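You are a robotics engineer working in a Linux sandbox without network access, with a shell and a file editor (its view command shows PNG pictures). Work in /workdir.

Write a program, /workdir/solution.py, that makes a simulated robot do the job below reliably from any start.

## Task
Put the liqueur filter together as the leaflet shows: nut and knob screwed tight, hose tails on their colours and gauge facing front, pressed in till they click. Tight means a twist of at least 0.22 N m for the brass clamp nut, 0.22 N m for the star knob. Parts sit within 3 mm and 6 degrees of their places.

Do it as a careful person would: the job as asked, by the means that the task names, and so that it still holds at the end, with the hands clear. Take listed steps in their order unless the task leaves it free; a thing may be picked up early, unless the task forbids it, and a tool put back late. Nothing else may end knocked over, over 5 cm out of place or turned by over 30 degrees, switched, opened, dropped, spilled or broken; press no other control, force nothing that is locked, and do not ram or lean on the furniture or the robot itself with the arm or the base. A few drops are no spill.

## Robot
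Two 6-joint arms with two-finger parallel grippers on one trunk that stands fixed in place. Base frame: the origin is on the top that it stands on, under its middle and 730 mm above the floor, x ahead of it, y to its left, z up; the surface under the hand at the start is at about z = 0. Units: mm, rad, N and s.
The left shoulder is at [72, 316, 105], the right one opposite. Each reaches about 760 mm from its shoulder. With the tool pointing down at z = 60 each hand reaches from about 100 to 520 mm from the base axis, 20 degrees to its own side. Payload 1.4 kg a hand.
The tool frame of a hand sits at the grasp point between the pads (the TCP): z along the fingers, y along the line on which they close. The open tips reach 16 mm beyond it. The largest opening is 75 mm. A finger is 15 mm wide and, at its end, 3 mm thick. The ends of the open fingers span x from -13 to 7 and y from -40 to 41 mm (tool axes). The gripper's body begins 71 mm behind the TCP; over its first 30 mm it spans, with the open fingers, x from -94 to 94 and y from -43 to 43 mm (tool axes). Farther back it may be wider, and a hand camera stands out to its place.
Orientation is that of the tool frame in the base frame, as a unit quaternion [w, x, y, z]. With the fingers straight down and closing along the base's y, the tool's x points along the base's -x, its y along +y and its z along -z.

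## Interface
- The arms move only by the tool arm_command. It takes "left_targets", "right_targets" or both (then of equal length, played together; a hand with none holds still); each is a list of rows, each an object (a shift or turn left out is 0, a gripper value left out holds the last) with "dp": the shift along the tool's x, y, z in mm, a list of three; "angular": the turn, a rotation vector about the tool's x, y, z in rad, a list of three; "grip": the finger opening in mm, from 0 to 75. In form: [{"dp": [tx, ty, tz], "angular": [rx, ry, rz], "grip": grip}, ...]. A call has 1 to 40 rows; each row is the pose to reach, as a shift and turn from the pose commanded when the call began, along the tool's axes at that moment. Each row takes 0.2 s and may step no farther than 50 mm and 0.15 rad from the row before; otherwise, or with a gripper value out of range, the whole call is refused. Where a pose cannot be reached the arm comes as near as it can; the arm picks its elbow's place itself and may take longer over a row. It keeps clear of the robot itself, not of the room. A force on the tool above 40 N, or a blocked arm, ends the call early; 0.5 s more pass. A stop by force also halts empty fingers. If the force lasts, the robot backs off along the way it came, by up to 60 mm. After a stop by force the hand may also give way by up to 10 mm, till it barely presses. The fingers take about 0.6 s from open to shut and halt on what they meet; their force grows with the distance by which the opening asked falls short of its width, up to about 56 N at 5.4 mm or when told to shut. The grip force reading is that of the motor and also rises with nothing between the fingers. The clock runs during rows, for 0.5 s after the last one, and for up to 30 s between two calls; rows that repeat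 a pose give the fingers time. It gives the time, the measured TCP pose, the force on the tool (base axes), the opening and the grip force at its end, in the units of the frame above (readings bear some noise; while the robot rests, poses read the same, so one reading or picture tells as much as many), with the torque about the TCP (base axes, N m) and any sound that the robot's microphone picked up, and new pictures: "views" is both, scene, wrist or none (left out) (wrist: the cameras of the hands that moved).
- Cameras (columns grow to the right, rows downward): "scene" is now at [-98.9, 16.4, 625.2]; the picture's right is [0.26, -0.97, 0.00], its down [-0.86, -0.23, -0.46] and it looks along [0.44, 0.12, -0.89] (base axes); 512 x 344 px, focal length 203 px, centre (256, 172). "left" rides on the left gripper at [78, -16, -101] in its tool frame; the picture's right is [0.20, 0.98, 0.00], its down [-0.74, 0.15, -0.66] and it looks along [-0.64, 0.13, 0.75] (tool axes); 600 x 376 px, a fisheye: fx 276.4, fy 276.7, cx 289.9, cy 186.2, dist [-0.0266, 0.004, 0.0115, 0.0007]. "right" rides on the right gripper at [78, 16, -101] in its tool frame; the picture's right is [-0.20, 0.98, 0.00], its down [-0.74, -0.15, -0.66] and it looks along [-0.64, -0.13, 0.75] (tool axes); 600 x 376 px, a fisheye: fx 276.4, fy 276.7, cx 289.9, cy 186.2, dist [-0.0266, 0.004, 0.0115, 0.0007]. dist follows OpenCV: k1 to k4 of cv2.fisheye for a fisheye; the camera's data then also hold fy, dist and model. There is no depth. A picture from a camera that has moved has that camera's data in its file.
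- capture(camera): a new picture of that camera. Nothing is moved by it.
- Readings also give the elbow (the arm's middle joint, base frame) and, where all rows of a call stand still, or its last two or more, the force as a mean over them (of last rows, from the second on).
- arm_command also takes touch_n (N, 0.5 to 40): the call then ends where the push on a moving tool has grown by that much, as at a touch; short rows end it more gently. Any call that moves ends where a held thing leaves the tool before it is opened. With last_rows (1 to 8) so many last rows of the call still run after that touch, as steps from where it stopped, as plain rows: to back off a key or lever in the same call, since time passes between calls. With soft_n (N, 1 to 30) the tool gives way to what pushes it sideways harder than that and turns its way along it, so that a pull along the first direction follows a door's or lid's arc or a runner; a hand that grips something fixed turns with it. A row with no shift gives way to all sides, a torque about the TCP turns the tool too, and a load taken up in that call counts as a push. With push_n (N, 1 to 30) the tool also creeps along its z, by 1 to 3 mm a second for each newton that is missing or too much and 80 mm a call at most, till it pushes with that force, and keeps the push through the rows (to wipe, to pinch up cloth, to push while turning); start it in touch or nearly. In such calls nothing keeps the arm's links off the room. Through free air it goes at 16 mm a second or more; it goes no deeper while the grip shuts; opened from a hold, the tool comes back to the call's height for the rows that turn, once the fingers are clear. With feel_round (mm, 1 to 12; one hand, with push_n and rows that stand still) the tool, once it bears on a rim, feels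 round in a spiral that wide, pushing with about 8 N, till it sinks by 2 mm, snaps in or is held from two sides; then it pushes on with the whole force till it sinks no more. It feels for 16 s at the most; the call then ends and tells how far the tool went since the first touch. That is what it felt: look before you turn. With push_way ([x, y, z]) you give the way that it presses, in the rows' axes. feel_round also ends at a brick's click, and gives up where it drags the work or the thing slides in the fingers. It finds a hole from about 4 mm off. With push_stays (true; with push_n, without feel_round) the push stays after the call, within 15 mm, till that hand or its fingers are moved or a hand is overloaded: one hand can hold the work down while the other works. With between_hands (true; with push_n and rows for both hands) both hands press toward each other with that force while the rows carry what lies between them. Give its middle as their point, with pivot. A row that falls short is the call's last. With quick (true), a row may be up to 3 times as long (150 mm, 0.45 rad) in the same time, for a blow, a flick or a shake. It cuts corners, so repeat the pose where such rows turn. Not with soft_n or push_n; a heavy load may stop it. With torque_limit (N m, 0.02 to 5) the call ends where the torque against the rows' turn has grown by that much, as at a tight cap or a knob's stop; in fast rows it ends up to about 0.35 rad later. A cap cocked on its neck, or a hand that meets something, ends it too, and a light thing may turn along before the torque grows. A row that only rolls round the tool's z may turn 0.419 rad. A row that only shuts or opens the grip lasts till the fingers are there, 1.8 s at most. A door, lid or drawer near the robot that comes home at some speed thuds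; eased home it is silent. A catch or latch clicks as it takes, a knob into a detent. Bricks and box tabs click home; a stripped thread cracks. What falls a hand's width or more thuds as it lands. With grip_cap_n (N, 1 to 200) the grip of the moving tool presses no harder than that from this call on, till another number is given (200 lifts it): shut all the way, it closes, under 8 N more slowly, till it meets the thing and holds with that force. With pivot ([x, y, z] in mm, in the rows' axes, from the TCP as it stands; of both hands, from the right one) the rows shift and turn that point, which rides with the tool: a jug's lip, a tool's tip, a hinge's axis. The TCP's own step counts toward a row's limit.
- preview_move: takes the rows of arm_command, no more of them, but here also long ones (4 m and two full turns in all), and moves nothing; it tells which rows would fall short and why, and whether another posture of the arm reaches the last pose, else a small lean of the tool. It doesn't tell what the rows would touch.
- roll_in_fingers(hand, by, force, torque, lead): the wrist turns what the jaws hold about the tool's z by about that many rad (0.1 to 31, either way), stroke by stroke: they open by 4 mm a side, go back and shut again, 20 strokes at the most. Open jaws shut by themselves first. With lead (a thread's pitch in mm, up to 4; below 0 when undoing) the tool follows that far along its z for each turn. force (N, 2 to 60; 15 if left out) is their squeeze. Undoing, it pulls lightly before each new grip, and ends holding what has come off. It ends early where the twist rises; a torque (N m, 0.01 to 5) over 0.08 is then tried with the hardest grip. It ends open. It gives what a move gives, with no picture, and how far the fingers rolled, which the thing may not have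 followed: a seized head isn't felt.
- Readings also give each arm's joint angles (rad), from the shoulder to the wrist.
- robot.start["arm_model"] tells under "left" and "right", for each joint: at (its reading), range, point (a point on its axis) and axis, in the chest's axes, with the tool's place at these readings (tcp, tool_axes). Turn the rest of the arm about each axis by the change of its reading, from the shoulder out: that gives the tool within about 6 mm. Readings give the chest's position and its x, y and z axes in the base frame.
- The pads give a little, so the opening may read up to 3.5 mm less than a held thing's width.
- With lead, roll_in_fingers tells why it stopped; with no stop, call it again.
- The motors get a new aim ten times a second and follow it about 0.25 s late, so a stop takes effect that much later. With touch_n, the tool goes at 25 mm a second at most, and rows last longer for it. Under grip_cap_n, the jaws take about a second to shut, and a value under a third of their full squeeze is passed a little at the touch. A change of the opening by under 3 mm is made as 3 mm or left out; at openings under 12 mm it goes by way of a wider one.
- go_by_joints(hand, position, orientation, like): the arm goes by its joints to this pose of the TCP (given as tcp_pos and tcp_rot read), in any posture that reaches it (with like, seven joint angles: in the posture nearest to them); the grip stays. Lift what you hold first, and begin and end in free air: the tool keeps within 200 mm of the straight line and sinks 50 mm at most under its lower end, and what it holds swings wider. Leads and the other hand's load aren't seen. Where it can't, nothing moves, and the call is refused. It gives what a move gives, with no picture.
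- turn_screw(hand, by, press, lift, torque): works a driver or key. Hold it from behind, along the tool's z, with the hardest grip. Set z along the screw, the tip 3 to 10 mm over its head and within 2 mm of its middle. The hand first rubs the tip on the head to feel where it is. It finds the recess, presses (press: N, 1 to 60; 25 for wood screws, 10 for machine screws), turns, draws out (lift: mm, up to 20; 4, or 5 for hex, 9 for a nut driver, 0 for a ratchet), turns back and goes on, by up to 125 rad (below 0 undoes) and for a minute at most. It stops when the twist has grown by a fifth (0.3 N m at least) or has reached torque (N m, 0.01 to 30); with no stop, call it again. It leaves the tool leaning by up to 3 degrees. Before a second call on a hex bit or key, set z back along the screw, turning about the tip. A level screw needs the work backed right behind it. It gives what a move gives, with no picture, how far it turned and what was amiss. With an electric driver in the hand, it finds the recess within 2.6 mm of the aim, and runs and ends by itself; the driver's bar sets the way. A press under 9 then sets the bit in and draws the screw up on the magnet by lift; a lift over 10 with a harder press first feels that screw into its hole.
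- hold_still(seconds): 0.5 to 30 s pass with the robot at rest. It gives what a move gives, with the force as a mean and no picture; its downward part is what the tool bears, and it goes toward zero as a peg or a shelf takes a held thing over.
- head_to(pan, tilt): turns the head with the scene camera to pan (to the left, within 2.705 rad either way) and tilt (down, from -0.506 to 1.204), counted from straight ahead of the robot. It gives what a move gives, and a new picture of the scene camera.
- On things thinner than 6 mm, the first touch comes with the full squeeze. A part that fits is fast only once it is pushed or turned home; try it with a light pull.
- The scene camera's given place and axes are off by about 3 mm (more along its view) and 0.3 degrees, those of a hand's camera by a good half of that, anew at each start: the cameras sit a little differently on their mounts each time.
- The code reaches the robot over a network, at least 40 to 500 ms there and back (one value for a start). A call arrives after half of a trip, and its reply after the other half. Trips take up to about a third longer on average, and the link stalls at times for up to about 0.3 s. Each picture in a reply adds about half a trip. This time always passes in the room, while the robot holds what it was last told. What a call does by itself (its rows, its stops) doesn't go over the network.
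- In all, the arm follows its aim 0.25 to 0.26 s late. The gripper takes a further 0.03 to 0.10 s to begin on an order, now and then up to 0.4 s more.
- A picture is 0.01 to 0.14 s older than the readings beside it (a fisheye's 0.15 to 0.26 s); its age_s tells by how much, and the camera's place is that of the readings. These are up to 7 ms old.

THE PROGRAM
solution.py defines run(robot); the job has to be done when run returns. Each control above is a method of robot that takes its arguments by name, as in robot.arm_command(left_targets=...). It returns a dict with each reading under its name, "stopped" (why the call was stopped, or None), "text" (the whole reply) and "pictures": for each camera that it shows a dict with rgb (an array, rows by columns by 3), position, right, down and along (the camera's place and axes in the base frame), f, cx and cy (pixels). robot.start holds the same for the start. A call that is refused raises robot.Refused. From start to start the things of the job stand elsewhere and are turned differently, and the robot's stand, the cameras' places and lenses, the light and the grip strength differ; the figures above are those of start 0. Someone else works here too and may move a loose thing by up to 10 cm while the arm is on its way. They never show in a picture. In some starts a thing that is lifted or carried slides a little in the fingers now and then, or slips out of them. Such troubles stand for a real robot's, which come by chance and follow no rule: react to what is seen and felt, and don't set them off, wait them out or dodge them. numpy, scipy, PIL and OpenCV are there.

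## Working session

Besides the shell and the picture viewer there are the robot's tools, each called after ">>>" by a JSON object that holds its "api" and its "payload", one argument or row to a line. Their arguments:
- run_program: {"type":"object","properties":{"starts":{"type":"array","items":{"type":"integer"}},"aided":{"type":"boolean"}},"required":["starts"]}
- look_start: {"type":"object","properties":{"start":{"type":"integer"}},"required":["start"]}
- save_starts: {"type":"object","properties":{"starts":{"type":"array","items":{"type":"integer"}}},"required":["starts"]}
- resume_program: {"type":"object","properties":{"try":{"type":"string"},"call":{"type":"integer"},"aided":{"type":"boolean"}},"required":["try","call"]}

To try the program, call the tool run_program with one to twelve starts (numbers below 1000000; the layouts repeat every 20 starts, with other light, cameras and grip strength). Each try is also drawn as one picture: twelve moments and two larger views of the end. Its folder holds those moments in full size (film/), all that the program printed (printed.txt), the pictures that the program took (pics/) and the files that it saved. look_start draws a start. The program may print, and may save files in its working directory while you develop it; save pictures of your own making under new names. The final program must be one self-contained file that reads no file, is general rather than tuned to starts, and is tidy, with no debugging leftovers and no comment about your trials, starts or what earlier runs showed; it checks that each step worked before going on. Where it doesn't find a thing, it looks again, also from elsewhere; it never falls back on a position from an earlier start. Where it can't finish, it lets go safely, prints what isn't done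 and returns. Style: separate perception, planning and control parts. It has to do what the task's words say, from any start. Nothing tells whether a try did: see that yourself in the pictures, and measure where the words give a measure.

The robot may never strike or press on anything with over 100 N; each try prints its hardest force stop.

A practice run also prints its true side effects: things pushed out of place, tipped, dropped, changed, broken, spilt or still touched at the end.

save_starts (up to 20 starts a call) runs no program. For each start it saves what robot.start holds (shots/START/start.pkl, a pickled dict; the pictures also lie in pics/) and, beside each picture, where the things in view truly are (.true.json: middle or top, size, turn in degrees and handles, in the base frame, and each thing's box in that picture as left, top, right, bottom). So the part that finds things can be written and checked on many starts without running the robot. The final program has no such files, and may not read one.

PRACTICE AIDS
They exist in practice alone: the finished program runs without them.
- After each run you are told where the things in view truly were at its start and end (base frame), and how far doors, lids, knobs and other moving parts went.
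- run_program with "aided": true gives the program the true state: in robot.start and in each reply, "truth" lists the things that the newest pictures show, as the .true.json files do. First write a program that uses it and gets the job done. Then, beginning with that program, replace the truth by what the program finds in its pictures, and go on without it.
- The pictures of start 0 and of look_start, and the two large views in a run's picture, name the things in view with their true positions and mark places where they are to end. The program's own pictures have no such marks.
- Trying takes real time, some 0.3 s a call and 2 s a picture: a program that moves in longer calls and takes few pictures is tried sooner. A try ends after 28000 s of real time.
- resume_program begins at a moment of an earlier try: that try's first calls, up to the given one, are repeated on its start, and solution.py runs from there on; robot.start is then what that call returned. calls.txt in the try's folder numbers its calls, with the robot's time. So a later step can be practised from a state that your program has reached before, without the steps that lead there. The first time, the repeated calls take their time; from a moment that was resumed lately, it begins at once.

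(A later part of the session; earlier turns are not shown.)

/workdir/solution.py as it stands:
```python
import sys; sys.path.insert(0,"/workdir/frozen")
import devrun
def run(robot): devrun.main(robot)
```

```bash
cd /workdir && ls && wc src/*.py && cat stub.sh && cat build.py
```

```text
__pycache__
build.py
cal.pkl
cover.py
dev.py
devrun.py
ds.py
dscal.pkl
e1.py
e2.py
e3.py
e4.py
e5.py
exp_catch.py
exp_self.py
fitdims.py
frozen
lg.sh
obs.pkl
pics
runs
selfdata.pkl
selfdata2.pkl
shots
show.py
sim.py
solution.py
src
src_042
src_043
src_044
src_046
src_old
start0
stub.sh
sub.py
t1.py
t10.py
t11.py
t12.py
t13.py
t14.py
t15.py
t16.py
t17.py
t18.py
t19.py
t2.py
t20.py
t21.py
t22.py
t23.py
t24.py
t25.py
t26.py
t27.py
t28.py
t29.py
t3.py
t30.py
t31.py
t32.py
t33.py
t34.py
t35.py
t36.py
t37.py
t38.py
t39.py
t4.py
t40.py
t41.py
t42.py
t43.py
t44.py
t45.py
t46.py
t47.py
t5.py
t50.py
t51.py
t6.py
t7.py
t8.py
t9.py
t_eng.py
t_fall.py
t_flip.py
t_hang.py
truth0.pkl
v
   343   1630  13575 src/a_geometry.py
   166    979   7487 src/b_models.py
   632   4272  33690 src/c_vision.py
   699   4517  33931 src/d_planning.py
   248   1276  11258 src/e_control.py
   279   1677  14591 src/f_scout.py
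   437   2356  22104 src/g_job.py
  2804  16707 136636 total
#!/bin/bash
# stub.sh "args after robot" [function]
rm -rf /workdir/frozen; mkdir /workdir/frozen; cp /workdir/src/*.py /workdir/devrun.py /workdir/frozen/
printf 'import sys; sys.path.insert(0,"/workdir/frozen")\nimport devrun\ndef run(robot): devrun.%s(robot%s)\n' "${2:-main}" "${1:+, $1}" > /workdir/solution.py; cat /workdir/solution.py
"""Joins src/*.py into one file without the development notes."""
import ast,re,sys,glob
HEAD='''"""Puts the liqueur filter together as its leaflet shows.

Geometry and models describe the robot and the parts. Perception fits those models to the cameras'
pictures. Planning chooses grasps and free ways. Control moves the soft arms. The job goes through
the leaflet's steps, checks each one and tries again where it did not work.
"""
'''
def strip(src):
    tree=ast.parse(src); drop=set()
    def dev(n):
        if isinstance(n,ast.Expr) and isinstance(n.value,ast.Call) and getattr(n.value.func,'id','') in('note','keep'): return True
        return isinstance(n,(ast.For,ast.If)) and not n.orelse and all(dev(m) for m in n.body)
    for n in ast.walk(tree):
        if dev(n) or isinstance(n,ast.ImportFrom) and n.names[0].name=='*': drop|=set(range(n.lineno,n.end_lineno+1))
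    return '\n'.join(l for i,l in enumerate(src.split('\n'),1) if i not in drop).strip('\n')
out=HEAD+'\n\n\n'.join(strip(open(f).read()) for f in sorted(glob.glob('/workdir/src/[a-g]_*.py')))+'\n'
assert not re.search(r'\b(note|keep)\(|\bDEG\b',out); compile(out,'solution.py','exec')
open(sys.argv[1] if len(sys.argv)>1 else '/workdir/solution.py','w').write(out); print(len(out.split('\n')),'lines')
```

```bash
cd /workdir && cat src/g_job.py
```

```text
from f_scout import *
# ======================================================================================
# The job
# ======================================================================================


class Job(Scout):
    """The leaflet's steps, each with its checks and its retries."""

    TRIES, TWIST = 9, 0.45
    ASIDES = (0, 1.8, -1.8, 0, 3.2, -3.2)

    def __init__(self, robot):
        super().__init__(robot)
        self.shunned, self.last_seen = [], {}

    # ---------------------------------------------------------------- getting ready

    def bring_base(self):
        """Slides the base by its sleeve to where the hands can work on it from above."""
        world = self.world
        for _ in range(5):
            shift, gain = base_shift(world, self.arms)
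            note("spot", world.base.p, world.base.yaw, shift, gain)
            if gain < 1.2:
                break
            arm, R = haul_grip(world, self.arms, world.base.p + shift)
            self.park(arm.other)
            ready = arm.joints(sleeve_hold(world.base.p, R).shifted(-R[:, 2] * 80), 0)
            self.see_base(self.look(arm, self.travel(arm, ready, 50)))
            arm.settle(sleeve_hold(world.base.p, R), 1.5)
            arm.squeeze(200)
            arm.haul(sleeve_hold(world.base.p + shift + unit(shift) * 8, R))
            world.move_base(Pose(arm.pose((-4, 0, -6)), world.base.R))
            arm.release(60)
            arm.line(arm.pose.shifted(-R[:, 2] * 60 + UP * 60), 25)
            self.park(arm)
            world.move_base(self.locate_base() or world.base)
        self.earlier = self.overview()

    # ---------------------------------------------------------------- taking and putting down

    def grip(self, move):
        """Shuts the fingers on a part, guided by the hand's camera."""
        arm, part, grasp = move.arm, move.part, move.grasp

        def target(back=0.0):
            return part.pose @ grasp.tool @ Pose(-UP * back)

        self.park(arm.other)
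        arm.resync()
        self.shunned.append((arm, target()))
        self.see_part(self.look(arm, self.travel(arm, arm.joints(target(APPROACH), 0), grasp.opening)), part, 10)
        self.see_part(self.look(arm, arm.settle(target(26), 3, views="wrist")), part, 6)
        skim = 2.0 * (Space(self.world, arm).over_floor(target(), grasp.opening) < 2)
        arm.line(target().shifted(-UP * skim), 5, dither=True)
        held, arrived = centred(arm.pose, part.pose, grasp), norm(arm.pose.p - target().p) < 7
        note("at", arm.pose.minus(target()) * DEG)
        if arrived:
            arm.squeeze(part.kind.squeeze)
        note("width", arm.width, arm.reading("grip_force"))
        if not arrived or not -7 < arm.width - grasp.width < 4:
            arm.release(grasp.opening)
            self.withdraw(arm)
            raise self.world.lose(part, "the fingers missed")
        self.world.parts.remove(part)
        arm.load, arm.held_width, arm.taken_from, part.pose = part, arm.width, part.pose, held
        self.shunned.pop()

    def take(self, move):
        arm = move.arm
        self.grip(move)
        reply = arm.line(arm.pose.shifted(UP * 25), 10, rest=1, views="wrist")
        if reply["short"] or not self.see_load(arm, self.look(arm, reply)):
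            raise Trouble(f"the {move.part.kind.name} did not come up with the hand")

    def let_go(self, arm, pose, mounted):
        """Opens the hand and takes it away; the load is noted at a pose. Gives the view of it."""
        part = arm.load
        arm.release(opened(arm.held_width + 2))
        part.pose, part.mounted = pose, mounted
        self.world.parts.append(part)
        return self.look(arm, self.withdraw(arm), part)

    def hover(self, arm, pose, height):
        """Brings the load to a little more than a height over a pose."""
        tool = pose.shifted(UP * height) @ arm.load.pose.inv
        q = arm.joints(tool, -0.02)
        self.park(arm.other)
        return self.travel(arm, None if q is None else raised(arm, q, tool.p[2] + 12))

    def way_to(self, arm, goal):
        """How the load, as it is held, can be brought to a goal; or None."""
        spaces = (Space(self.world, arm, other_parked=True, slack=slack) for slack in (0, 1))
        return next(filter(None, (placing(space, arm.load.pose, arm.held_width, goal) for space in spaces)), None)

    def put_down(self, arm, *goals):
        """Sets the load on the table or stands it in a port: at the first of some goals that it can get to."""
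        part = arm.load
        goal, way = next(((goal, way) for goal in goals for way in [self.way_to(arm, goal)] if way), (None, None))
        if not way:
            raise Trouble(f"the {part.kind.name} cannot be put down as it is held")
        if goal.on_base:
            self.enter_port(arm, way.seat, goal.entry)
        else:
            self.see_load(arm, self.look(arm, self.hover(arm, way.seat, goal.entry)))
            arm.settle(way.seat.shifted(UP * (way.release + 12)) @ part.pose.inv, 2)
            arm.carry(way.seat.shifted(UP * (way.release - 2)), 3, dither=True)
        self.see_part(self.let_go(arm, arm.pose @ part.pose, False), part, 8)
        part.pose = squared(part.kind, part.pose)

    def refuges(self, arm):
        """The goals at which a hand can get rid of its load, the best first."""
        world, part = self.world, arm.load
        goals = [stand_goal(world, part)] * (part.kind in FITTINGS)
        as_held = [arm.taken_from.R, (arm.pose @ part.pose).R, hand_turn(0, 10) @ part.pose.R]
        for lies, drop in ((part.kind.lies, 9), (as_held, 24)):
            goals.append(Goal(table_seats(world, [arm], part, lies), 40, drop, on_base=False))
        return goals

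    def next_move(self, kind, goal):
        """Finds a part of a kind and plans its next move toward a goal."""
        world = self.world
        if kind in self.last_seen or not world.loose(kind):
            self.search(kind, self.last_seen.pop(kind, None))
        if not world.loose(kind):
            raise Trouble(f"the {kind.name} is nowhere to be seen")
        planners = (Planner(world, self.arms, self.shunned, slack) for slack in (0, 0.6))
        move = next(filter(None, (planner.next_move(world.loose(kind), goal) for planner in planners)), None)
        if not move:
            raise world.lose(world.loose(kind)[0], "no hand can take")
        note("plan", kind.name, move.part.middle, move.arm.hand, move.cost, move.grasp.family, move.grasp.opening, "direct" if move.goal is goal else "stand" if move.goal.on_base else "table")
        return move

    def fetch(self, kind, goal):
        """Gets a part into a hand so that it can go to its goal. Gives the arm and the way."""
        for _ in range(6):
            for arm in self.arms:
                if arm.load:
                    way = arm.load.kind is kind and self.way_to(arm, goal)
                    if way:
                        return arm, way
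                    self.put_down(arm, *self.refuges(arm))
            move = self.next_move(kind, goal)
            self.take(move)
            if move.goal is not goal:
                self.put_down(move.arm, move.goal, *self.refuges(move.arm))
        raise Trouble(f"no grasp of the {kind.name} would do")

    def line_up(self, arm, seat, height, reply=None, aside=0.0, tolerance=1.0):
        """Steers the load by sight to a height over a seat on the base; gives the seat as last seen.

        The camera is least sure of how far away the seat is, so a new try aims a little nearer or farther.
        """
        def aimed(reply):
            seen = self.aim(arm, reply, seat)
            return seen.shifted(unit(flat(seen.p - arm.pose(arm.mount.p))) * aside)

        load, seen = arm.load, aimed(reply)
        for _ in range(4):
            reply = arm.settle(seen.shifted(UP * height) @ load.pose.inv, tries=1, views="wrist")
            if reply["short"]:
                raise Trouble(f"the hand with the {load.kind.name} was stopped")
            seen = aimed(reply)
            off = (arm.pose @ load.pose).minus(seen.shifted(UP * height))
            note("off", off * DEG)
            if norm(off[:2]) < tolerance and abs(off[2]) < 2.5 and norm(off[3:]) < 0.04:
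                break
        return seen

    # ---------------------------------------------------------------- the steps

    def stack(self, kind, height, drop=0):
        """Lets a part down over the rod. Discs and pads are let go as soon as they are on the sleeve."""
        world, goal = self.world, stack_goal(kind, height) if kind in STACK else rod_goal(height, drop)
        if kind in self.last_seen and self.find_on_rod(kind, height):
            return
        hanging = [part for part in world.loose(kind) if world.on_rod(part.pose)]
        arm = self.unhook(hanging[0], goal) if hanging else self.thread_on(*self.fetch(kind, goal), goal.entry)
        part = arm.load
        if not self.is_seated(self.let_go(arm, world.base @ Pose(UP * height), True), part):
            raise world.lose(part, "the rod does not show")

    def thread_on(self, arm, way, entry):
        """Takes the load down along the rod. The seal and the bowl are wide enough to be lined up on the way."""
        kind = arm.load.kind
        reply, heights = self.hover(arm, self.world.base @ way.seat, entry), {SEAL: (42,), BOWL: (74, 42)}.get(kind, ())
        if heights:
            seat = self.aim(arm, reply, way.seat)
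            arm.settle(seat.shifted(UP * entry) @ arm.load.pose.inv, 3)
            for height in heights:
                reply = arm.carry(seat.shifted(UP * height), 8, dither=True, views="wrist")
                seat = self.line_up(arm, way.seat, height, reply, tolerance=1.2 if height == heights[-1] else 2.5)
        else:
            seat = self.line_up(arm, way.seat, entry, reply, tolerance=1.0 if kind is NUT else 1.6)
            below = seat.shifted(UP * (entry - 22))
            if not self.has_sunk(arm, arm.carry(below, 5, dither=True, views="wrist"), below):
                raise Trouble(f"the {kind.name} caught on the rod's end")
        if kind in LEDGES:
            self.pass_ledge(arm, seat, way.seat.p[2])
        if kind not in STACK:
            arm.line(seat.shifted(UP * way.release) @ arm.load.pose.inv, 5, dither=True)
        return arm

    def has_sunk(self, arm, reply, place):
        """Whether the camera shows that the load's bore has got down to a place on all sides."""
        part = arm.load
        if reply["short"] or not self.see_load(arm, self.look(arm, reply)):
            raise Trouble(f"the {part.kind.name} has slid in the hand")
        pose = arm.pose @ part.pose
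        note("down", place.p[2], pose.p[2] - place.p[2], pose.tilt, arm.reading("ft_force"))
        return pose.p[2] + 9 * norm(pose.axis[:2]) - place.p[2] < 4.5

    def pass_ledge(self, arm, seat, height):
        """Stirs the load down toward a height, past the ledge on which its bore may catch.

        A part that has caught is lifted and levelled. The next try aims toward the side that was
        held up or, if it has stayed level, a little nearer to the camera or farther from it.
        Where the seat lies just below the ledge, only a lean tells that the part has caught.
        """
        part, shift, ledge = arm.load, np.zeros(3), LEDGES[arm.load.kind]
        high, low = (Pose(flat(seat.p) + UP * z, seat.R) for z in (ledge + 4, max(ledge - 7, height - 2)))
        for aside in (3, -3, 0):
            arm.carry(high.shifted(shift), 5, dither=True)
            sink = high.p[2] - low.p[2] - 1
            reply = arm.stir(low.shifted(shift) @ part.pose.inv, 6 if part.kind is BOWL else 4, sink, views="wrist")
            sunk, lean = self.has_sunk(arm, reply, low), flat((arm.pose @ part.pose).axis)
            if sunk or height > ledge - 4.5 and norm(lean) < 0.06:
                return
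            shift = -1.5 * unit(lean) if norm(lean) > 0.06 else aside * cross(UP, arm.pose.R[:, 1])
        raise Trouble(f"the {part.kind.name} caught on the rod")

    def unhook(self, part, goal):
        """Grips a part that hangs on the rod and takes it further down. Gives the arm."""
        move = Planner(self.world, self.arms, self.shunned, 0.6).direct(part, goal)
        if not move:
            raise Trouble(f"no hand can free the {part.kind.name} on the rod")
        level = swing(part.pose.axis, UP) @ part.pose.R
        self.grip(move)
        self.pass_ledge(move.arm, Pose(self.world.base.p, level), goal.seats[0].p[2])
        return move.arm

    def find_on_rod(self, kind, height):
        """Tells whether a missing part has come to rest at its place; takes note if it hangs higher on the rod."""
        world = self.world
        part = Part(kind, world.base @ Pose(UP * height), True)
        if norm(flat(self.last_seen[kind] - part.pose.p)) > 70:
            return False
        views = self.look_at(world.base.p, (-12, 12))
        if not views or not all([self.is_seated(view, part) for view in views]):
            part = find_hanging(views, kind, world.base) if kind in STACK else None
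            if not part:
                return False
        world.parts.append(part)
        del self.last_seen[kind]
        return part.mounted

    def start_knob(self):
        """Sets the knob on the rod's end and turns it until its thread holds."""
        goal = rod_goal(KNOB_SEAT, THREAD_TRAVEL, 70)
        arm, way = self.fetch(KNOB, goal)
        reply = self.hover(arm, self.world.base @ way.seat, goal.entry)
        for aside in self.ASIDES:
            seat, reply = self.line_up(arm, way.seat, goal.entry, reply, aside, 0.8), None
            arm.carry(seat.shifted(UP * 4), 1.5, dither=True)
            start, middle = arm.pose, arm.pose(arm.load.pose.p)
            note("knob at", middle - seat.p)
            path = [arm.joints(start.turned(spin(UP, -angle), middle), -0.04) for angle in range(5, 71, 5)]
            arm.follow([arm.q] + [q for q in path if q is not None], 30, push=-UP * 6)
            if not arm.gives_to_pull(6):
                self.let_go(arm, self.world.base @ Pose(UP * (KNOB_SEAT + THREAD_TRAVEL)), True)
                return
            arm.line(arm.pose.shifted(UP * 6), 5)
        raise Trouble("the knob's thread did not take")

    def tighten(self, kind, seat, height, depth):
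        """Screws a part down stroke by stroke, held at a height and so deep between the pads, till it is tight."""
        world, part = self.world, self.world.mounted(kind)[0]
        strokes = plan_strokes(world, self.arms, world.base(UP * height), depth)
        arm = strokes.arm
        note("strokes", arm.hand, strokes.pitch, strokes.sweep)
        self.park(arm.other)
        ready = raised(arm, arm.joints(strokes.tool(0), 0), height + 35)
        strokes.point = self.see_base(self.look(arm, self.travel(arm, ready, 58)))(UP * height)
        arm.settle(strokes.tool(0), 1.0)
        tight = False
        for _ in range(int(3600 / (2 * strokes.sweep))):
            arm.follow(strokes.arc(strokes.sweep), 40)
            arm.squeeze(15)
            if not 30 < arm.width < 44:
                break
            stopped = arm.follow(strokes.arc(-strokes.sweep, strokes.sweep / 90), 30, torque_limit=0.2)["stopped"]
            note("stroke", round(strokes.angle), arm.width, stopped, arm.reading("ft_force"), arm.reading("wrist_torque")[2])
            arm.stay(grip=52)
            tight = bool(stopped) and self.pull_tight(strokes)
            if tight:
                break
        arm.release(58)
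        arm.follow(strokes.arc(0), 40)
        self.withdraw(arm)
        if not tight:
            raise Trouble(f"the {kind.name} did not get tight")
        part.pose = world.base @ Pose(UP * seat)

    def pull_tight(self, strokes):
        """Turns on in small steps with the hardest grip; tells whether the wanted twist was reached."""
        arm, half = strokes.arm, min(strokes.sweep, 30)
        arm.follow(strokes.arc(half + 6), 40)
        idle = arm.follow(strokes.arc(half), 10, rest=2)[arm.hand + "_wrist_torque"][2]
        arm.squeeze(200)
        for angle in np.arange(half - 2, -half, -2.0):
            arm.follow([arm.joints(strokes.tool(angle), -0.1)], rest=2)
            twist = arm.reading("wrist_torque")[2] - max(idle, 0)
            note("twist", round(strokes.angle, 1), idle, twist, arm.width)
            if twist > self.TWIST:
                break
        arm.relax()
        arm.stay(grip=52)
        return twist > self.TWIST

    def enter_port(self, arm, seat, entry):
        """Brings the held fitting's spigot into its port. Gives the seat as it was seen."""
        def height():
            return (arm.pose @ arm.load.pose).p[2] - seen.p[2]

        arm.squeeze(200)
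        reply = self.hover(arm, self.world.base @ seat, entry)
        for aside in self.ASIDES:
            seen, reply = self.line_up(arm, seat, 17, reply, aside, 0.8), None
            arm.carry(seen.shifted(UP * 3), 1.2, dither=True)
            note("entered", height())
            if height() > 6:
                arm.carry(seen.shifted(UP * 6), 2, push=-UP * 9, rest=2)
                arm.relax()
                note("pushed", height())
            if height() < 8:
                return seen
            arm.carry(seen.shifted(UP * 19), 4)
        raise Trouble(f"the {arm.load.kind.name} did not enter its port")

    def plug(self, kind):
        """Presses a fitting into its port till it clicks."""
        goal = port_goal(kind)
        arm, way = self.fetch(kind, goal)
        part, clicks = arm.load, self.link.clicks
        seat = self.enter_port(arm, way.seat, goal.entry)
        for force in (6, 12, 17, 22, 27, 31, 35):
            if self.link.clicks == clicks:
                arm.line(seat @ part.pose.inv, 3, push=-UP * force, rest=2)
                note("press", force, (arm.pose @ part.pose).minus(seat) * DEG, arm.reading("ft_force"))
        arm.relax()
        if self.link.clicks == clicks:
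            arm.line(arm.pose.shifted(UP * 25), 5)
            raise Trouble(f"the {kind.name} did not click")
        self.is_seated(self.let_go(arm, self.world.base @ way.seat, True), part)

    def steps(self):
        """What is to be done, in the leaflet's order."""
        def step(name, action, *arguments):
            return name, lambda: action(*arguments)

        steps = [step("find the parts", self.survey), step("draw the base near", self.bring_base),
                 step("lay in the seal", self.stack, SEAL, DECK, 32)]
        for i, (kind, height) in enumerate(zip(STACK, STACK_HEIGHTS)):
            steps.append(step(f"stack {kind.name} {i // 2 + 1}", self.stack, kind, height))
        steps += [step("put on the clamp nut", self.stack, NUT, NUT_SEAT + THREAD_TRAVEL + 2, 6),
                  step("tighten the clamp nut", self.tighten, NUT, NUT_SEAT, NUT_SEAT + 11, 8),
                  step("put on the bowl", self.stack, BOWL, BOWL_SEAT, 4),
                  step("start the star knob", self.start_knob),
                  step("tighten the star knob", self.tighten, KNOB, KNOB_SEAT, KNOB_SEAT + 20, -3)]
        return steps + [step(f"press in the {kind.name}", self.plug, kind) for kind in FITTINGS]

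    # ---------------------------------------------------------------- when things go wrong

    def free_hand(self, arm):
        """Gets a hand clear. A load is lifted off the rod, and laid down if the camera cannot tell how it is held."""
        if arm.push.any():
            arm.relax()
        if arm.load and not arm.holds():
            self.last_seen[arm.load.kind] = arm.pose.p
            arm.release(opened(arm.held_width))
        if arm.load and self.world.on_rod(arm.pose @ arm.load.pose):
            arm.line(arm.pose.shifted(UP * (ROD_TOP + 9 - (arm.pose @ arm.load.pose).p[2])), 10)
        self.park(arm)
        arm.resync()
        if arm.load and not self.see_load(arm, self.look(arm)):
            self.put_down(arm, *self.refuges(arm)[-2:])
            self.park(arm)

    def recover(self, trouble):
        """Takes note of what was lost, gets the hands clear and checks where the base stands."""
        if isinstance(trouble, Lost):
            self.last_seen[trouble.kind] = trouble.place
        for arm in self.arms:
            self.free_hand(arm)
        base = self.world.base and self.locate_base()
        if base and (norm(base.p - self.world.base.p) > 10 or abs(wrap(base.yaw - self.world.base.yaw)) > 5):
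            self.world.move_base(base)

    def attempt(self, name, action):
        """Tries a step until it works; tells whether it did."""
        trouble = None
        for _ in range(self.TRIES):
            try:
                if trouble:
                    self.recover(trouble)
                action()
                return True
            except Exception as new:
                trouble = new
                print(f"{name}: {trouble}")
                note("TROUBLE", name, trouble if isinstance(trouble, Trouble) else "CRASH " + TB())
        return False

    def finish(self):
        """Sets down whatever is still held and takes the hands clear."""
        for arm in self.arms:
            self.attempt("take the hand clear", lambda: self.free_hand(arm))
        for arm in self.arms:
            self.attempt("set down a part", lambda: arm.load and self.put_down(arm, *self.refuges(arm)))
            self.attempt("take the hand clear", lambda: self.park(arm))

    def work(self):
        """Goes through the steps. Each needs those before it, except that no fitting needs another."""
        steps = self.steps()
        ordered, free = steps[:-len(FITTINGS)], steps[-len(FITTINGS):]
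        self.raise_arms()
        done = list(takewhile(lambda step: self.attempt(*step), ordered))
        if done == ordered:
            done += [step for step in free if self.attempt(*step)]
        self.finish()
        undone = [step[0] for step in steps if step not in done]
        print("Not done: " + ", ".join(undone) if undone else "The filter is put together.")


def run(robot):
    Job(robot).work()
```

```bash
cd /workdir && cat src/e_control.py src/f_scout.py
```

```text
from d_planning import *
# ======================================================================================
# Control
# ======================================================================================


class Link:
    """The robot's calls and its newest readings."""

    def __init__(self, robot):
        self.robot, self.start = robot, robot.start
        self.readings, self.clicks = dict(robot.start), 0

    def call(self, name, **arguments):
        reply = getattr(self.robot, name)(**arguments)
        self.readings.update(reply)
        self.clicks += any(sound in str(reply.get("heard")) for sound in ("snap", "click"))
        return reply


class Arm:
    """Moves one hand. Joint angles and poses are the true ones, as far as they are known."""

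    FRICTION = vec(4.5, 10, 10, 7, 5.5, 5.5) * 1e-3
    DITHER = vec(12, 24, 24, 16, 13, 14) * 1e-3
    FADE = (1.1, 0.93, 0.77, 0.62, 0.48, 0.35, 0.22)
    STIFFNESS = vec(78, 80, 80, 12, 10, 10) * 1e3
    BACKLASH = vec(3.0, 0.5, 0.5, 0.5, 2.2, 1.0) * 1e-3

    def __init__(self, link, hand):
        self.link, self.hand, self.side = link, hand, 1 if hand == "left" else -1
        start = link.readings
        self.model = self.chain = Chain(start["arm_model"][hand], vec(*start["chest position"]))
        self.offset, self.way, self.sag = np.zeros((3, 6))
        self.aim, self.push = self.read_pose, np.zeros(3)
        self.given_mount = self.mount = self.aim.inv @ camera_pose(start["pictures"][hand])
        self.load = self.taken_from = self.other = self.parking = None
        self.held_width = 0.0

    def correct(self, offset, shift):
        start = self.link.start
        self.chain = Chain(start["arm_model"][self.hand], vec(*start["chest position"]) + shift)
        self.offset = offset

    def reading(self, name):
        return self.link.readings[f"{self.hand}_{name}"]

    @property
    def read_pose(self):
        w, x, y, z = self.reading("tcp_rot")
        return Pose(self.reading("tcp_pos"), Rotation.from_quat([x, y, z, w]).as_matrix())

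    @property
    def width(self):
        return float(self.reading("grip_width"))

    @property
    def q(self):
        return self.true_joints(self.read_pose)

    @property
    def pose(self):
        return self.chain.pose(self.q)

    def true_joints(self, read_pose):
        q = self.model.solve(read_pose)
        if q is None:
            q = np.delete(self.reading("joint angles"), 2)
        return q + self.offset - self.BACKLASH * self.way

    def room(self, q):
        return self.chain.room(q - self.offset)

    def joints(self, pose, spare=0.03):
        """The joint angles for a pose, or None if it is out of reach."""
        q = self.chain.solve(pose)
        return q if q is not None and self.room(q) >= spare else None

    def call(self, name, **arguments):
        """One of the robot's own routines, after which the commanded pose is set anew."""
        reply = self.link.call(name, hand=self.hand, **arguments)
        self.resync()
        return reply

    def resync(self):
        """Makes the commanded pose known again. Rows are relative to it, so its reckoning drifts."""
        self.aim, self.push = self.read_pose, np.zeros(3)
        try:
            self.link.call("go_by_joints", hand=self.hand, position=list(self.reading("tcp_pos")),
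                           orientation=list(self.reading("tcp_rot")),
                           like=list(self.reading("joint angles")))
        except self.link.robot.Refused:
            pass

    def send(self, aims, grip=None, **options):
        """Sends commanded poses as rows. The reply tells under "short" if the arm fell short."""
        chain = [self.aim]
        for aim in aims:
            last, step = chain[-1], aim.minus(chain[-1])
            count = int(max(norm(step[:3]) / 48, norm(step[3:]) / 0.145)) + 1
            chain += [last.toward(aim, (i + 1) / count) for i in range(count)]
        for first in range(1, len(chain), 40):
            batch, rows = chain[first:first + 40], []
            for aim in batch:
                step = self.aim.inv @ aim
                rows.append({"dp": step.p.tolist(), "angular": rotvec(step.R).tolist()})
            if grip is not None:
                rows[0]["grip"] = float(np.clip(grip, 0, 75))
            final = first + 40 >= len(chain)
            extra = {k: v for k, v in options.items() if final or k != "views"}
            reply = self.link.call("arm_command", **{self.hand + "_targets": rows}, **extra)
            self.aim = batch[-1]
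            reply["short"] = bool(reply["stopped"]) or any("out of reach" in key for key in reply)
            if reply["short"] or {"push_n", "soft_n"} & set(options):
                self.resync()
                break
        return reply

    def give(self, q, force):
        """How far each joint yields when the tool pushes with a force."""
        return force @ self.chain.jacobian(q)[:3] / self.STIFFNESS

    def rocking(self, q):
        """The dither's swing of each joint, signed so that the fingertips stay as still as they can."""
        swings = self.DITHER * np.array([(1, *signs) for signs in product((1, -1), repeat=5)])
        tips = self.chain.jacobian(q, self.chain.pose(q)(UP * 20))[:3]
        return swings[np.linalg.norm(swings @ tips.T, axis=1).argmin()]

    def follow(self, path, pace=35.0, rest=0, push=(0, 0, 0), dither=False, **options):
        """Follows joint waypoints at a pace in mm per row.

        Each joint is led by what it gives under the force with which the tool is to push at the
        end, and by its friction. A dither that fades at the end frees the joints of friction instead.
        """
        path = np.array([self.q, *path])
        poses = [self.chain.pose(q) for q in path]
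        steps = np.array([b.minus(a) for a, b in zip(poses, poses[1:])])
        lengths = np.maximum(np.linalg.norm(steps[:, :3], axis=1), np.linalg.norm(steps[:, 3:], axis=1) * 280)
        along, growth = np.r_[0, np.cumsum(lengths + 1e-6)], vec(*push) - self.push
        rows = int(max(along[-1] / pace, norm(growth) / 3)) + 1
        shares = np.r_[0.35, np.arange(1, rows), rows - 0.35, rows] / rows if rows > 1 else np.ones(1)
        swings = np.zeros(len(shares))
        if dither:
            swings = np.repeat([0.75] * (rows // 2) + list(self.FADE) + [0], 2)[:-1]
            swings *= (-1) ** (np.arange(len(swings))[::-1] + 1 >> 1)
            shares = np.minimum(np.arange(1, len(swings) + 1) / rows, 1)
        aims, last, rocking = [], path[0], self.rocking(path[-1])
        for share, swung in zip(shares, swings):
            q = vec(*[np.interp(share * along[-1], along, angles) for angles in path.T])
            self.way = np.where(np.abs(q - last) > 6e-4, np.sign(q - last), self.way) * (not dither)
            wanted = q - self.offset + (self.FRICTION + self.BACKLASH) * self.way + self.sag + rocking * swung
            wanted += self.give(q, self.push + growth * share)
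            aims.append(self.model.pose(np.clip(wanted, self.chain.low + 0.004, self.chain.high - 0.004)))
            last = q
        self.push = vec(*push)
        return self.send(aims + aims[-1:] * rest, **options)

    def line(self, goal, pace=15.0, **options):
        """Moves the tool straight to a pose."""
        path = straight(self, self.pose, goal)
        if path is None:
            raise Trouble("a straight move is out of reach")
        return self.follow(path, pace, **options)

    def settle(self, goal, tolerance=1.0, tries=2, pace=8.0, **options):
        """Moves straight to a pose in free air and learns how far the arm sags there."""
        for _ in range(tries):
            reply = self.line(goal, pace, dither=True, **options)
            if reply["short"]:
                break
            self.sag = np.clip(self.sag + 0.85 * (self.chain.solve(goal) - self.q), -0.05, 0.05)
            if norm(self.pose(UP * 20) - goal(UP * 20)) <= tolerance:
                break
        return reply

    def stir(self, pose, radius, sink, **options):
        """Moves the tool level through a pose's middle, in ever new directions, while it slowly sinks to it."""
        ends = [spin(UP, 49 * (i // 2)) @ EX * radius * (-1) ** ((i + 1) // 2) + UP * sink * (1 - i / 35) for i in range(36)]
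        path = [self.chain.solve(pose.shifted(end)) for end in ends + [0 * UP]]
        return self.follow([q for q in path if q is not None], 0.8 * radius, rest=1, **options)

    def stay(self, rows=1, **options):
        return self.send([self.aim] * rows, **options)

    def view(self, reply=None):
        """The hand camera's picture from a reply, or a new one, with the camera at its true place."""
        reply = reply or self.link.call("capture", camera=self.hand)
        picture = reply["pictures"][self.hand]
        return self.view_at(picture, self.true_joints(camera_pose(picture) @ self.given_mount.inv) - self.offset, self.width)

    def view_at(self, picture, angles, width=75):
        tool = self.chain.pose(angles + self.offset)
        return View(picture, tool @ self.mount, [(hand_shape(self.hand, round(width)), tool)], tool, self, angles)

    def squeeze(self, force):
        return self.stay(grip=0, grip_cap_n=force)

    @property
    def is_full(self):
        return self.width > max(self.held_width - 8, 2)

    def holds(self):
        """Whether the load is still between the pads."""
        self.squeeze(self.load.kind.squeeze)
        return self.is_full

    def release(self, opening):
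        self.stay(grip=opening)
        self.load, self.sag = None, np.zeros(6)

    def carry(self, pose, pace, **options):
        """Takes the load straight to a pose."""
        reply = self.line(pose @ self.load.pose.inv, pace, **options)
        if reply["short"]:
            raise Trouble(f"the hand with the {self.load.kind.name} was stopped")
        return reply

    def gives_to_pull(self, force):
        """Whether the load follows a light pull upward. The first pull only takes up the slack."""
        self.follow([self.q], push=UP * force)
        height = self.pose.p[2]
        self.follow([self.q], push=UP * force)
        rise = self.pose.p[2] - height
        note("rise", rise)
        self.relax()
        return rise > 2

    def relax(self):
        """Takes back any push and stays where the tool is."""
        return self.follow([self.q])

    def haul(self, goal):
        """Draws a gripped thing over the table, taking a part of its weight."""
        pull, lift = unit(flat(goal.p - self.pose.p)) * 9, UP * 8
        self.follow([self.q], push=pull + lift)
        for _ in range(int(norm(goal.p - self.pose.p) / 35) + 2):
            rest = flat(goal.p - self.pose.p)
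            if norm(rest) < 8:
                break
            stage = goal.shifted(unit(rest) * min(0, 40 - norm(rest)))
            if self.line(stage, 10, push=pull + lift, rest=1)["short"]:
                return
            note("haul", pull, self.pose.minus(stage) * DEG, self.width, self.reading("ft_force"))
            if norm(flat(stage.p - self.pose.p)) > 25:
                break
            pull = pull + 0.3 * flat(stage.p - self.pose.p)
            pull *= min(1, 24 / norm(pull))
        self.relax()
from e_control import *
# ======================================================================================
# Moving about and looking
# ======================================================================================


class Mover:
    """Moves the arms among the known things."""

    def __init__(self, robot):
        self.link, self.world = Link(robot), World()
        self.arms = [Arm(self.link, hand) for hand in HANDS]
        self.arms[0].other, self.arms[1].other = self.arms[::-1]
        self.choose_parking()

    def choose_parking(self):
        for arm in self.arms:
            arm.parking = parking(self.world, arm)

    def raise_arms(self):
        for arm in self.arms:
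            high = raised(arm, arm.q, 200)
            arm.follow([*np.linspace(arm.q, high, 5)[1:], *np.linspace(high, arm.parking, 12)[1:]], grip=75)

    def travel(self, arm, goal, grip=None, picture=True):
        """Takes the arm to a posture by a free way. Gives the last reply."""
        if goal is None:
            raise Trouble("a place is out of reach")
        space, width = Space(self.world, arm), max(arm.width, grip or 0)
        stops = space.route(arm.q, goal, width, arm.load)
        tight = [space.gap(q, width, arm.load) < 27 for q in stops]
        path = []
        for i in range(1, len(stops)):
            path += list(np.linspace(stops[i - 1], stops[i], 13)[1:])
            last = i == len(stops) - 1
            if last or any(tight[i - 1:i + 2]):
                near = len(path) == 12 and norm(arm.chain.pose(stops[i]).p - arm.pose.p) < 90
                options = {"rest": 1, "views": "wrist"} if last and picture else {}
                reply, path = arm.follow(path, 20 if near else 35, grip=grip, **options), []
                if reply["short"]:
                    note("short", reply["stopped"], [k for k in reply if "reach" in k])
                    raise Trouble(f"the {arm.hand} arm was stopped on its way")
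        return reply

    def park(self, arm):
        if np.abs(arm.parking - arm.q).max() > 0.06:
            self.travel(arm, arm.parking, picture=False)

    def withdraw(self, arm, distance=45):
        """Takes the open hand away from what it has let go. Gives the reply, with a picture."""
        return arm.follow(Space(self.world, arm).way_out(arm.width, distance), 15, rest=1, views="wrist")


class Scout(Mover):
    """Finds out where things are and keeps the world up to date."""

    FAR, NEAR = (230, 205, 19), (165, 170, 0)
    INNER = ((-85, NEAR), (-30, NEAR), (-35, FAR), (0, FAR))
    OUTER = ((35, FAR), (30, NEAR), (85, NEAR), (125, NEAR))
    ROUND_THE_FOOT = [(azimuth, (165, 165, 0, roll)) for azimuth, roll in ((-85, 95), (-25, 95), (35, 95), (35, -95), (95, -95))]

    def __init__(self, robot):
        super().__init__(robot)
        self.earlier = None

    def look(self, arm, reply=None, without=None):
        """A hand camera's view, in which the mounted parts hide other things."""
        view = arm.view(reply)
        view.blockers += [(part.kind.shape, part.pose) for part in self.world.parts if part.mounted and part is not without]
        return view

    def look_from(self, arm, azimuth, reach, height, pitch, roll=0):
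        """The view from a place around an arm's foot, as a list that is empty if it cannot get there."""
        postures = (arm.joints(radial_pose(arm, azimuth, reach, height, pitch + lean, roll * arm.side)) for lean in (0, 3, 6, 9))
        q = next((q for q in postures if q is not None), None)
        if q is None or arm.load or Space(self.world, arm, other_parked=True).gap(q, 75) < 12:
            return []
        self.park(arm.other)
        try:
            return [self.look(arm, self.travel(arm, q, 75))]
        except NoWay:
            return []

    def look_round(self, stations, aside=0):
        return [view for arm in self.arms for azimuth, place in stations
                for view in self.look_from(arm, arm.side * (azimuth + aside), *place)]

    def look_at(self, place, asides=(0,)):
        """Views of a place on the table from the nearer arm."""
        arm = min(self.arms, key=lambda arm: norm(flat(place) - arm.chain.foot))
        azimuth, reach = heading(place - arm.chain.foot), norm(flat(place) - arm.chain.foot)
        stations = [(max(reach - 30, 150), 170, 0)] * (reach < 320) + [(np.clip(reach - 128, 170, 440), 205, 19)]
        views = []
        for aside in asides:
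            views += next(filter(None, (self.look_from(arm, azimuth + aside, *station) for station in stations)), [])
        return views

    def head_view(self, pan):
        picture = self.link.call("head_to", pan=pan, tilt=1.05)["pictures"]["scene"]
        return View(picture, camera_pose(picture))

    def overview(self):
        """The head's view of the table, with the outlines of the parked arms and the known parts."""
        for arm in self.arms:
            self.park(arm)
        view = self.head_view(0)
        view.outlines = [part.pose(part.kind.shape.hull) for part in self.world.parts]
        view.outlines += [outline for arm in self.arms for outline in arm_outlines(arm)]
        return view

    def locate_base(self):
        """The base's pose as the head's camera has it, or None."""
        for pan in (0, 0.3, -0.3, 0.6, -0.6):
            seen = find_base(self.head_view(pan), self.world.assembly(), self.world.base)
            if seen:
                note("located", seen.support, seen.pose.p, seen.pose.yaw)
                return Pose(flat(seen.pose.p), spin(UP, seen.pose.yaw))
        return None

    def study_base(self, arm):
        """Views of the base with the wrist in several postures. They also tell the camera's true place."""
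        base = self.world.base
        azimuth, reach, views = heading(base.p - arm.chain.foot), min(norm(base.p - arm.chain.foot), 470), []
        for aside, back, height, pitch, roll in ((0, 90, 215, 22, 0), (14, 130, 210, 19, -30), (-10, 40, 225, 29, 25)):
            q = arm.joints(radial_pose(arm, azimuth + aside, reach - back, height, pitch, -roll))
            if q is not None:
                views.append(arm.view(self.travel(arm, q)))
        self.park(arm)
        arm.mount = camera_mount(arm.hand, arm.given_mount, [View(self.link.start["pictures"][arm.hand], Pose()), *views])
        return [arm.view_at(view.picture, view.angles) for view in views]

    def calibrate(self, views, reach, marks=()):
        """Finds the arms' joint errors from views of the base and of landmarks. Gives the views set right."""
        rolls = range(-(reach // 4), reach // 4 + 1, 2)
        sightings = [(view, view.seek(BASE, self.world.base, spread(30, 30, 8, 8), reach, rolls)) for view in views]
        sightings = [(view, seen) for view, seen in sightings if seen.support > 0.55 and seen.share > 0.5]
        note("cal", [(view.arm.hand[0], round(seen.support, 2)) for view, seen in sightings], len(marks))
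        if {view.arm for view, _ in sightings} != set(self.arms):
            raise Trouble("a hand's camera did not find the base")
        errors, self.world.base = arm_errors(self.arms, sightings, self.world.base, marks)
        for arm, error in errors.items():
            note("errors", np.degrees(error[0]), error[1])
            arm.correct(*error)
        return [view.arm.view_at(view.picture, view.angles) for view in views]

    def missing(self, kind):
        """How many parts of a kind are not accounted for."""
        return kind.count - sum(part.kind is kind for part in self.world.parts + [a.load for a in self.arms if a.load])

    def take_stock(self, views, kind, rays=()):
        """Adds the missing parts of a kind that some views show. An unsure find gets a closer look first.

        Once the work has begun, the parts may have fallen.
        """
        world, examined = self.world, []
        things, doubts = world.things() + PLATES, [place for other, place in world.doubts if other is kind]
        while True:
            views = [view.hidden_by(BASE, world.base) for view in views]
            guesses = guesses_after_fall(views, kind, things, world.base, self.earlier, rays) if self.earlier else ()
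            found = inventory(views, kind, things, self.missing(kind), guesses, doubts)
            note("found", kind.name, [(part.middle, round(part.pose.tilt)) for part in found])
            unsure = [part.middle for part in found if not part.sure and all(norm(part.middle - p) > 30 for p in examined)]
            if not unsure or len(examined) == 3:
                break
            examined.append(unsure[0])
            views += self.look_at(unsure[0], (-5, 7))
        world.parts += found

    def survey(self):
        """Finds the base, the boards and the parts, and calibrates the arms on them."""
        world = self.world
        world.base = self.locate_base()
        if not world.base:
            raise Trouble("the filter's base is nowhere to be seen")
        views = self.calibrate([view for arm in self.arms for view in self.study_base(arm)], 32)
        views += self.look_round(self.INNER)
        world.add_boards(find_boards(views, []))
        self.choose_parking()
        views += self.look_round(self.OUTER)
        views = self.calibrate(views, 16, landmarks(views))
        for view in views:
            keep(view)
        for kind in filter(self.missing, KINDS):
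            self.take_stock(views, kind)
        world.add_boards(find_boards(views, world.parts))
        self.choose_parking()
        for kind in KINDS:
            self.search(kind)

    def search(self, kind, near=None):
        """Looks for a missing part: where the table has changed, near a place, on the base and then all over."""
        left = self.missing(kind) - 1
        if left < 0:
            return
        rays = changes(self.earlier, self.overview())[:3] if self.earlier else []
        places = [self.earlier.at_height(ray, SPOT_HEIGHT) for ray in rays] + [near] * (near is not None)
        note("changes", places)
        looks = [partial(self.look_at, place, (-14, 14)) for place in places]
        looks += [partial(self.look_round, self.INNER + self.OUTER, 14), partial(self.look_at, self.world.base.p, (-14, 5, 21)),
                  partial(self.look_round, self.ROUND_THE_FOOT), partial(self.look_round, self.INNER + self.OUTER, -14)]
        for look in takewhile(lambda _: self.missing(kind) > left, looks):
            views = look()
            for view in views[:3]:
                keep(view)
            self.take_stock(views, kind, rays)

    def see_base(self, view, reach=14):
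        """The base's pose as a hand camera has it, or as it was known if too little of it is in sight."""
        base = self.world.base
        _, start = view.slide(BASE, base, reach)
        seen = view.fit(BASE, start, spread(6, 2, 0.4, 2), (8, 6, 5, 4, 3, 2, 2), base)
        note("base", round(seen.support, 2), round(seen.share, 2), seen.count, seen.pose.minus(base) * DEG)
        keep(view, [(BASE, seen.pose)])
        if seen.share < 0.15 and (seen.support < 0.65 or seen.count < 25):
            return base
        if seen.support < 0.42:
            raise Trouble("the base is not where it was")
        self.world.move_base(seen.pose)
        return seen.pose

    def see_part(self, view, part, reach):
        """Looks for a loose part where it should be, or else nearby, and updates its pose."""
        kind, before = part.kind, part.pose
        seen = track(view.hidden_by(BASE, self.world.base), part, before, reach, not self.world.on_bare_table(part))
        if seen.score < 0.6 or before.tilt > 45 and reach > 8:
            for other in find_parts(view, kind, self.world.things(part) + PLATES, part.middle)[:1]:
                seen = other if other.score > seen.score + 0.04 else seen
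        note("see", kind.name, seen.score, seen.support, seen.share, seen.pose.minus(before) * DEG)
        keep(view, [(kind.shape, seen.pose)])
        coloured = kind.colours and seen.support > 0.4 and view.agreement(kind, seen.pose) > 0.6
        if not (seen.score or seen.support > 0.65 or coloured):
            self.world.doubts.append((kind, part.middle))
            raise self.world.lose(part, "the camera does not find")
        part.pose = like(part, seen.pose)
        moved = part.pose.minus(before)
        if norm(moved[:3]) > 12 or norm(moved[3:]) > 0.25:
            raise self.world.lose(part, "something has moved")

    def see_load(self, arm, view):
        """Measures how the held part sits in the hand; tells whether it is there."""
        load = arm.load
        seen = track_load(view, load)
        pose = view.tool.inv @ seen.pose
        note("load", seen.support, seen.share, pose.minus(load.pose) * DEG)
        keep(view, [(load.kind.shape, seen.pose)])
        found = seen.support > 0.75 * load.kind.support and arm.is_full
        if found:
            load.pose = like(load, pose)
        return found

    def aim(self, arm, reply, seat):
        """Measures the load and the base in one view; gives a seat on the base as that view has it."""
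        view, load = self.look(arm, reply), arm.load
        if not self.see_load(arm, view):
            raise Trouble(f"the {load.kind.name} has slid in the hand")
        held = [(load.kind.shape, view.tool @ load.pose)] * (load.kind is not BOWL)
        view.blockers += held
        base = self.see_base(view)
        if load.kind is KNOB:
            view.blockers = view.blockers[:1] + held
            _, start = view.slide(NECK, base, 8, 1)
            neck = view.fit(NECK, start, spread(4, 2, 0.1, 0.1), (4, 3, 2, 2), base)
            note("neck", neck.support, neck.share, neck.pose(seat.p) - base(seat.p))
            keep(view, [(NECK, neck.pose)])
            base = neck.pose if neck.support > 0.45 else base
        return base @ seat

    def is_seated(self, view, part):
        """Whether a view shows a part that counts as mounted at its place on the base."""
        seat = self.world.base.inv @ part.pose
        view.blockers.append((part.kind.shape, part.pose))
        expected = self.see_base(view) @ seat
        view.blockers.pop()
        seen = refit(view, part.kind, expected, spread(1.5, 0.7, 0.5, 5), 4)
        off = seen.pose.minus(expected)
        colour = view.agreement(part.kind, seen.pose) if part.kind.colours else 1.0
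        note("seated", colour, seen.support, seen.share, off * DEG)
        keep(view, [(part.kind.shape, seen.pose)])
        return seen.support > 0.4 and colour > (0.45 if part.kind in STACK else 0.2) and norm(off[:2]) < 5 and abs(off[2]) < 5
```

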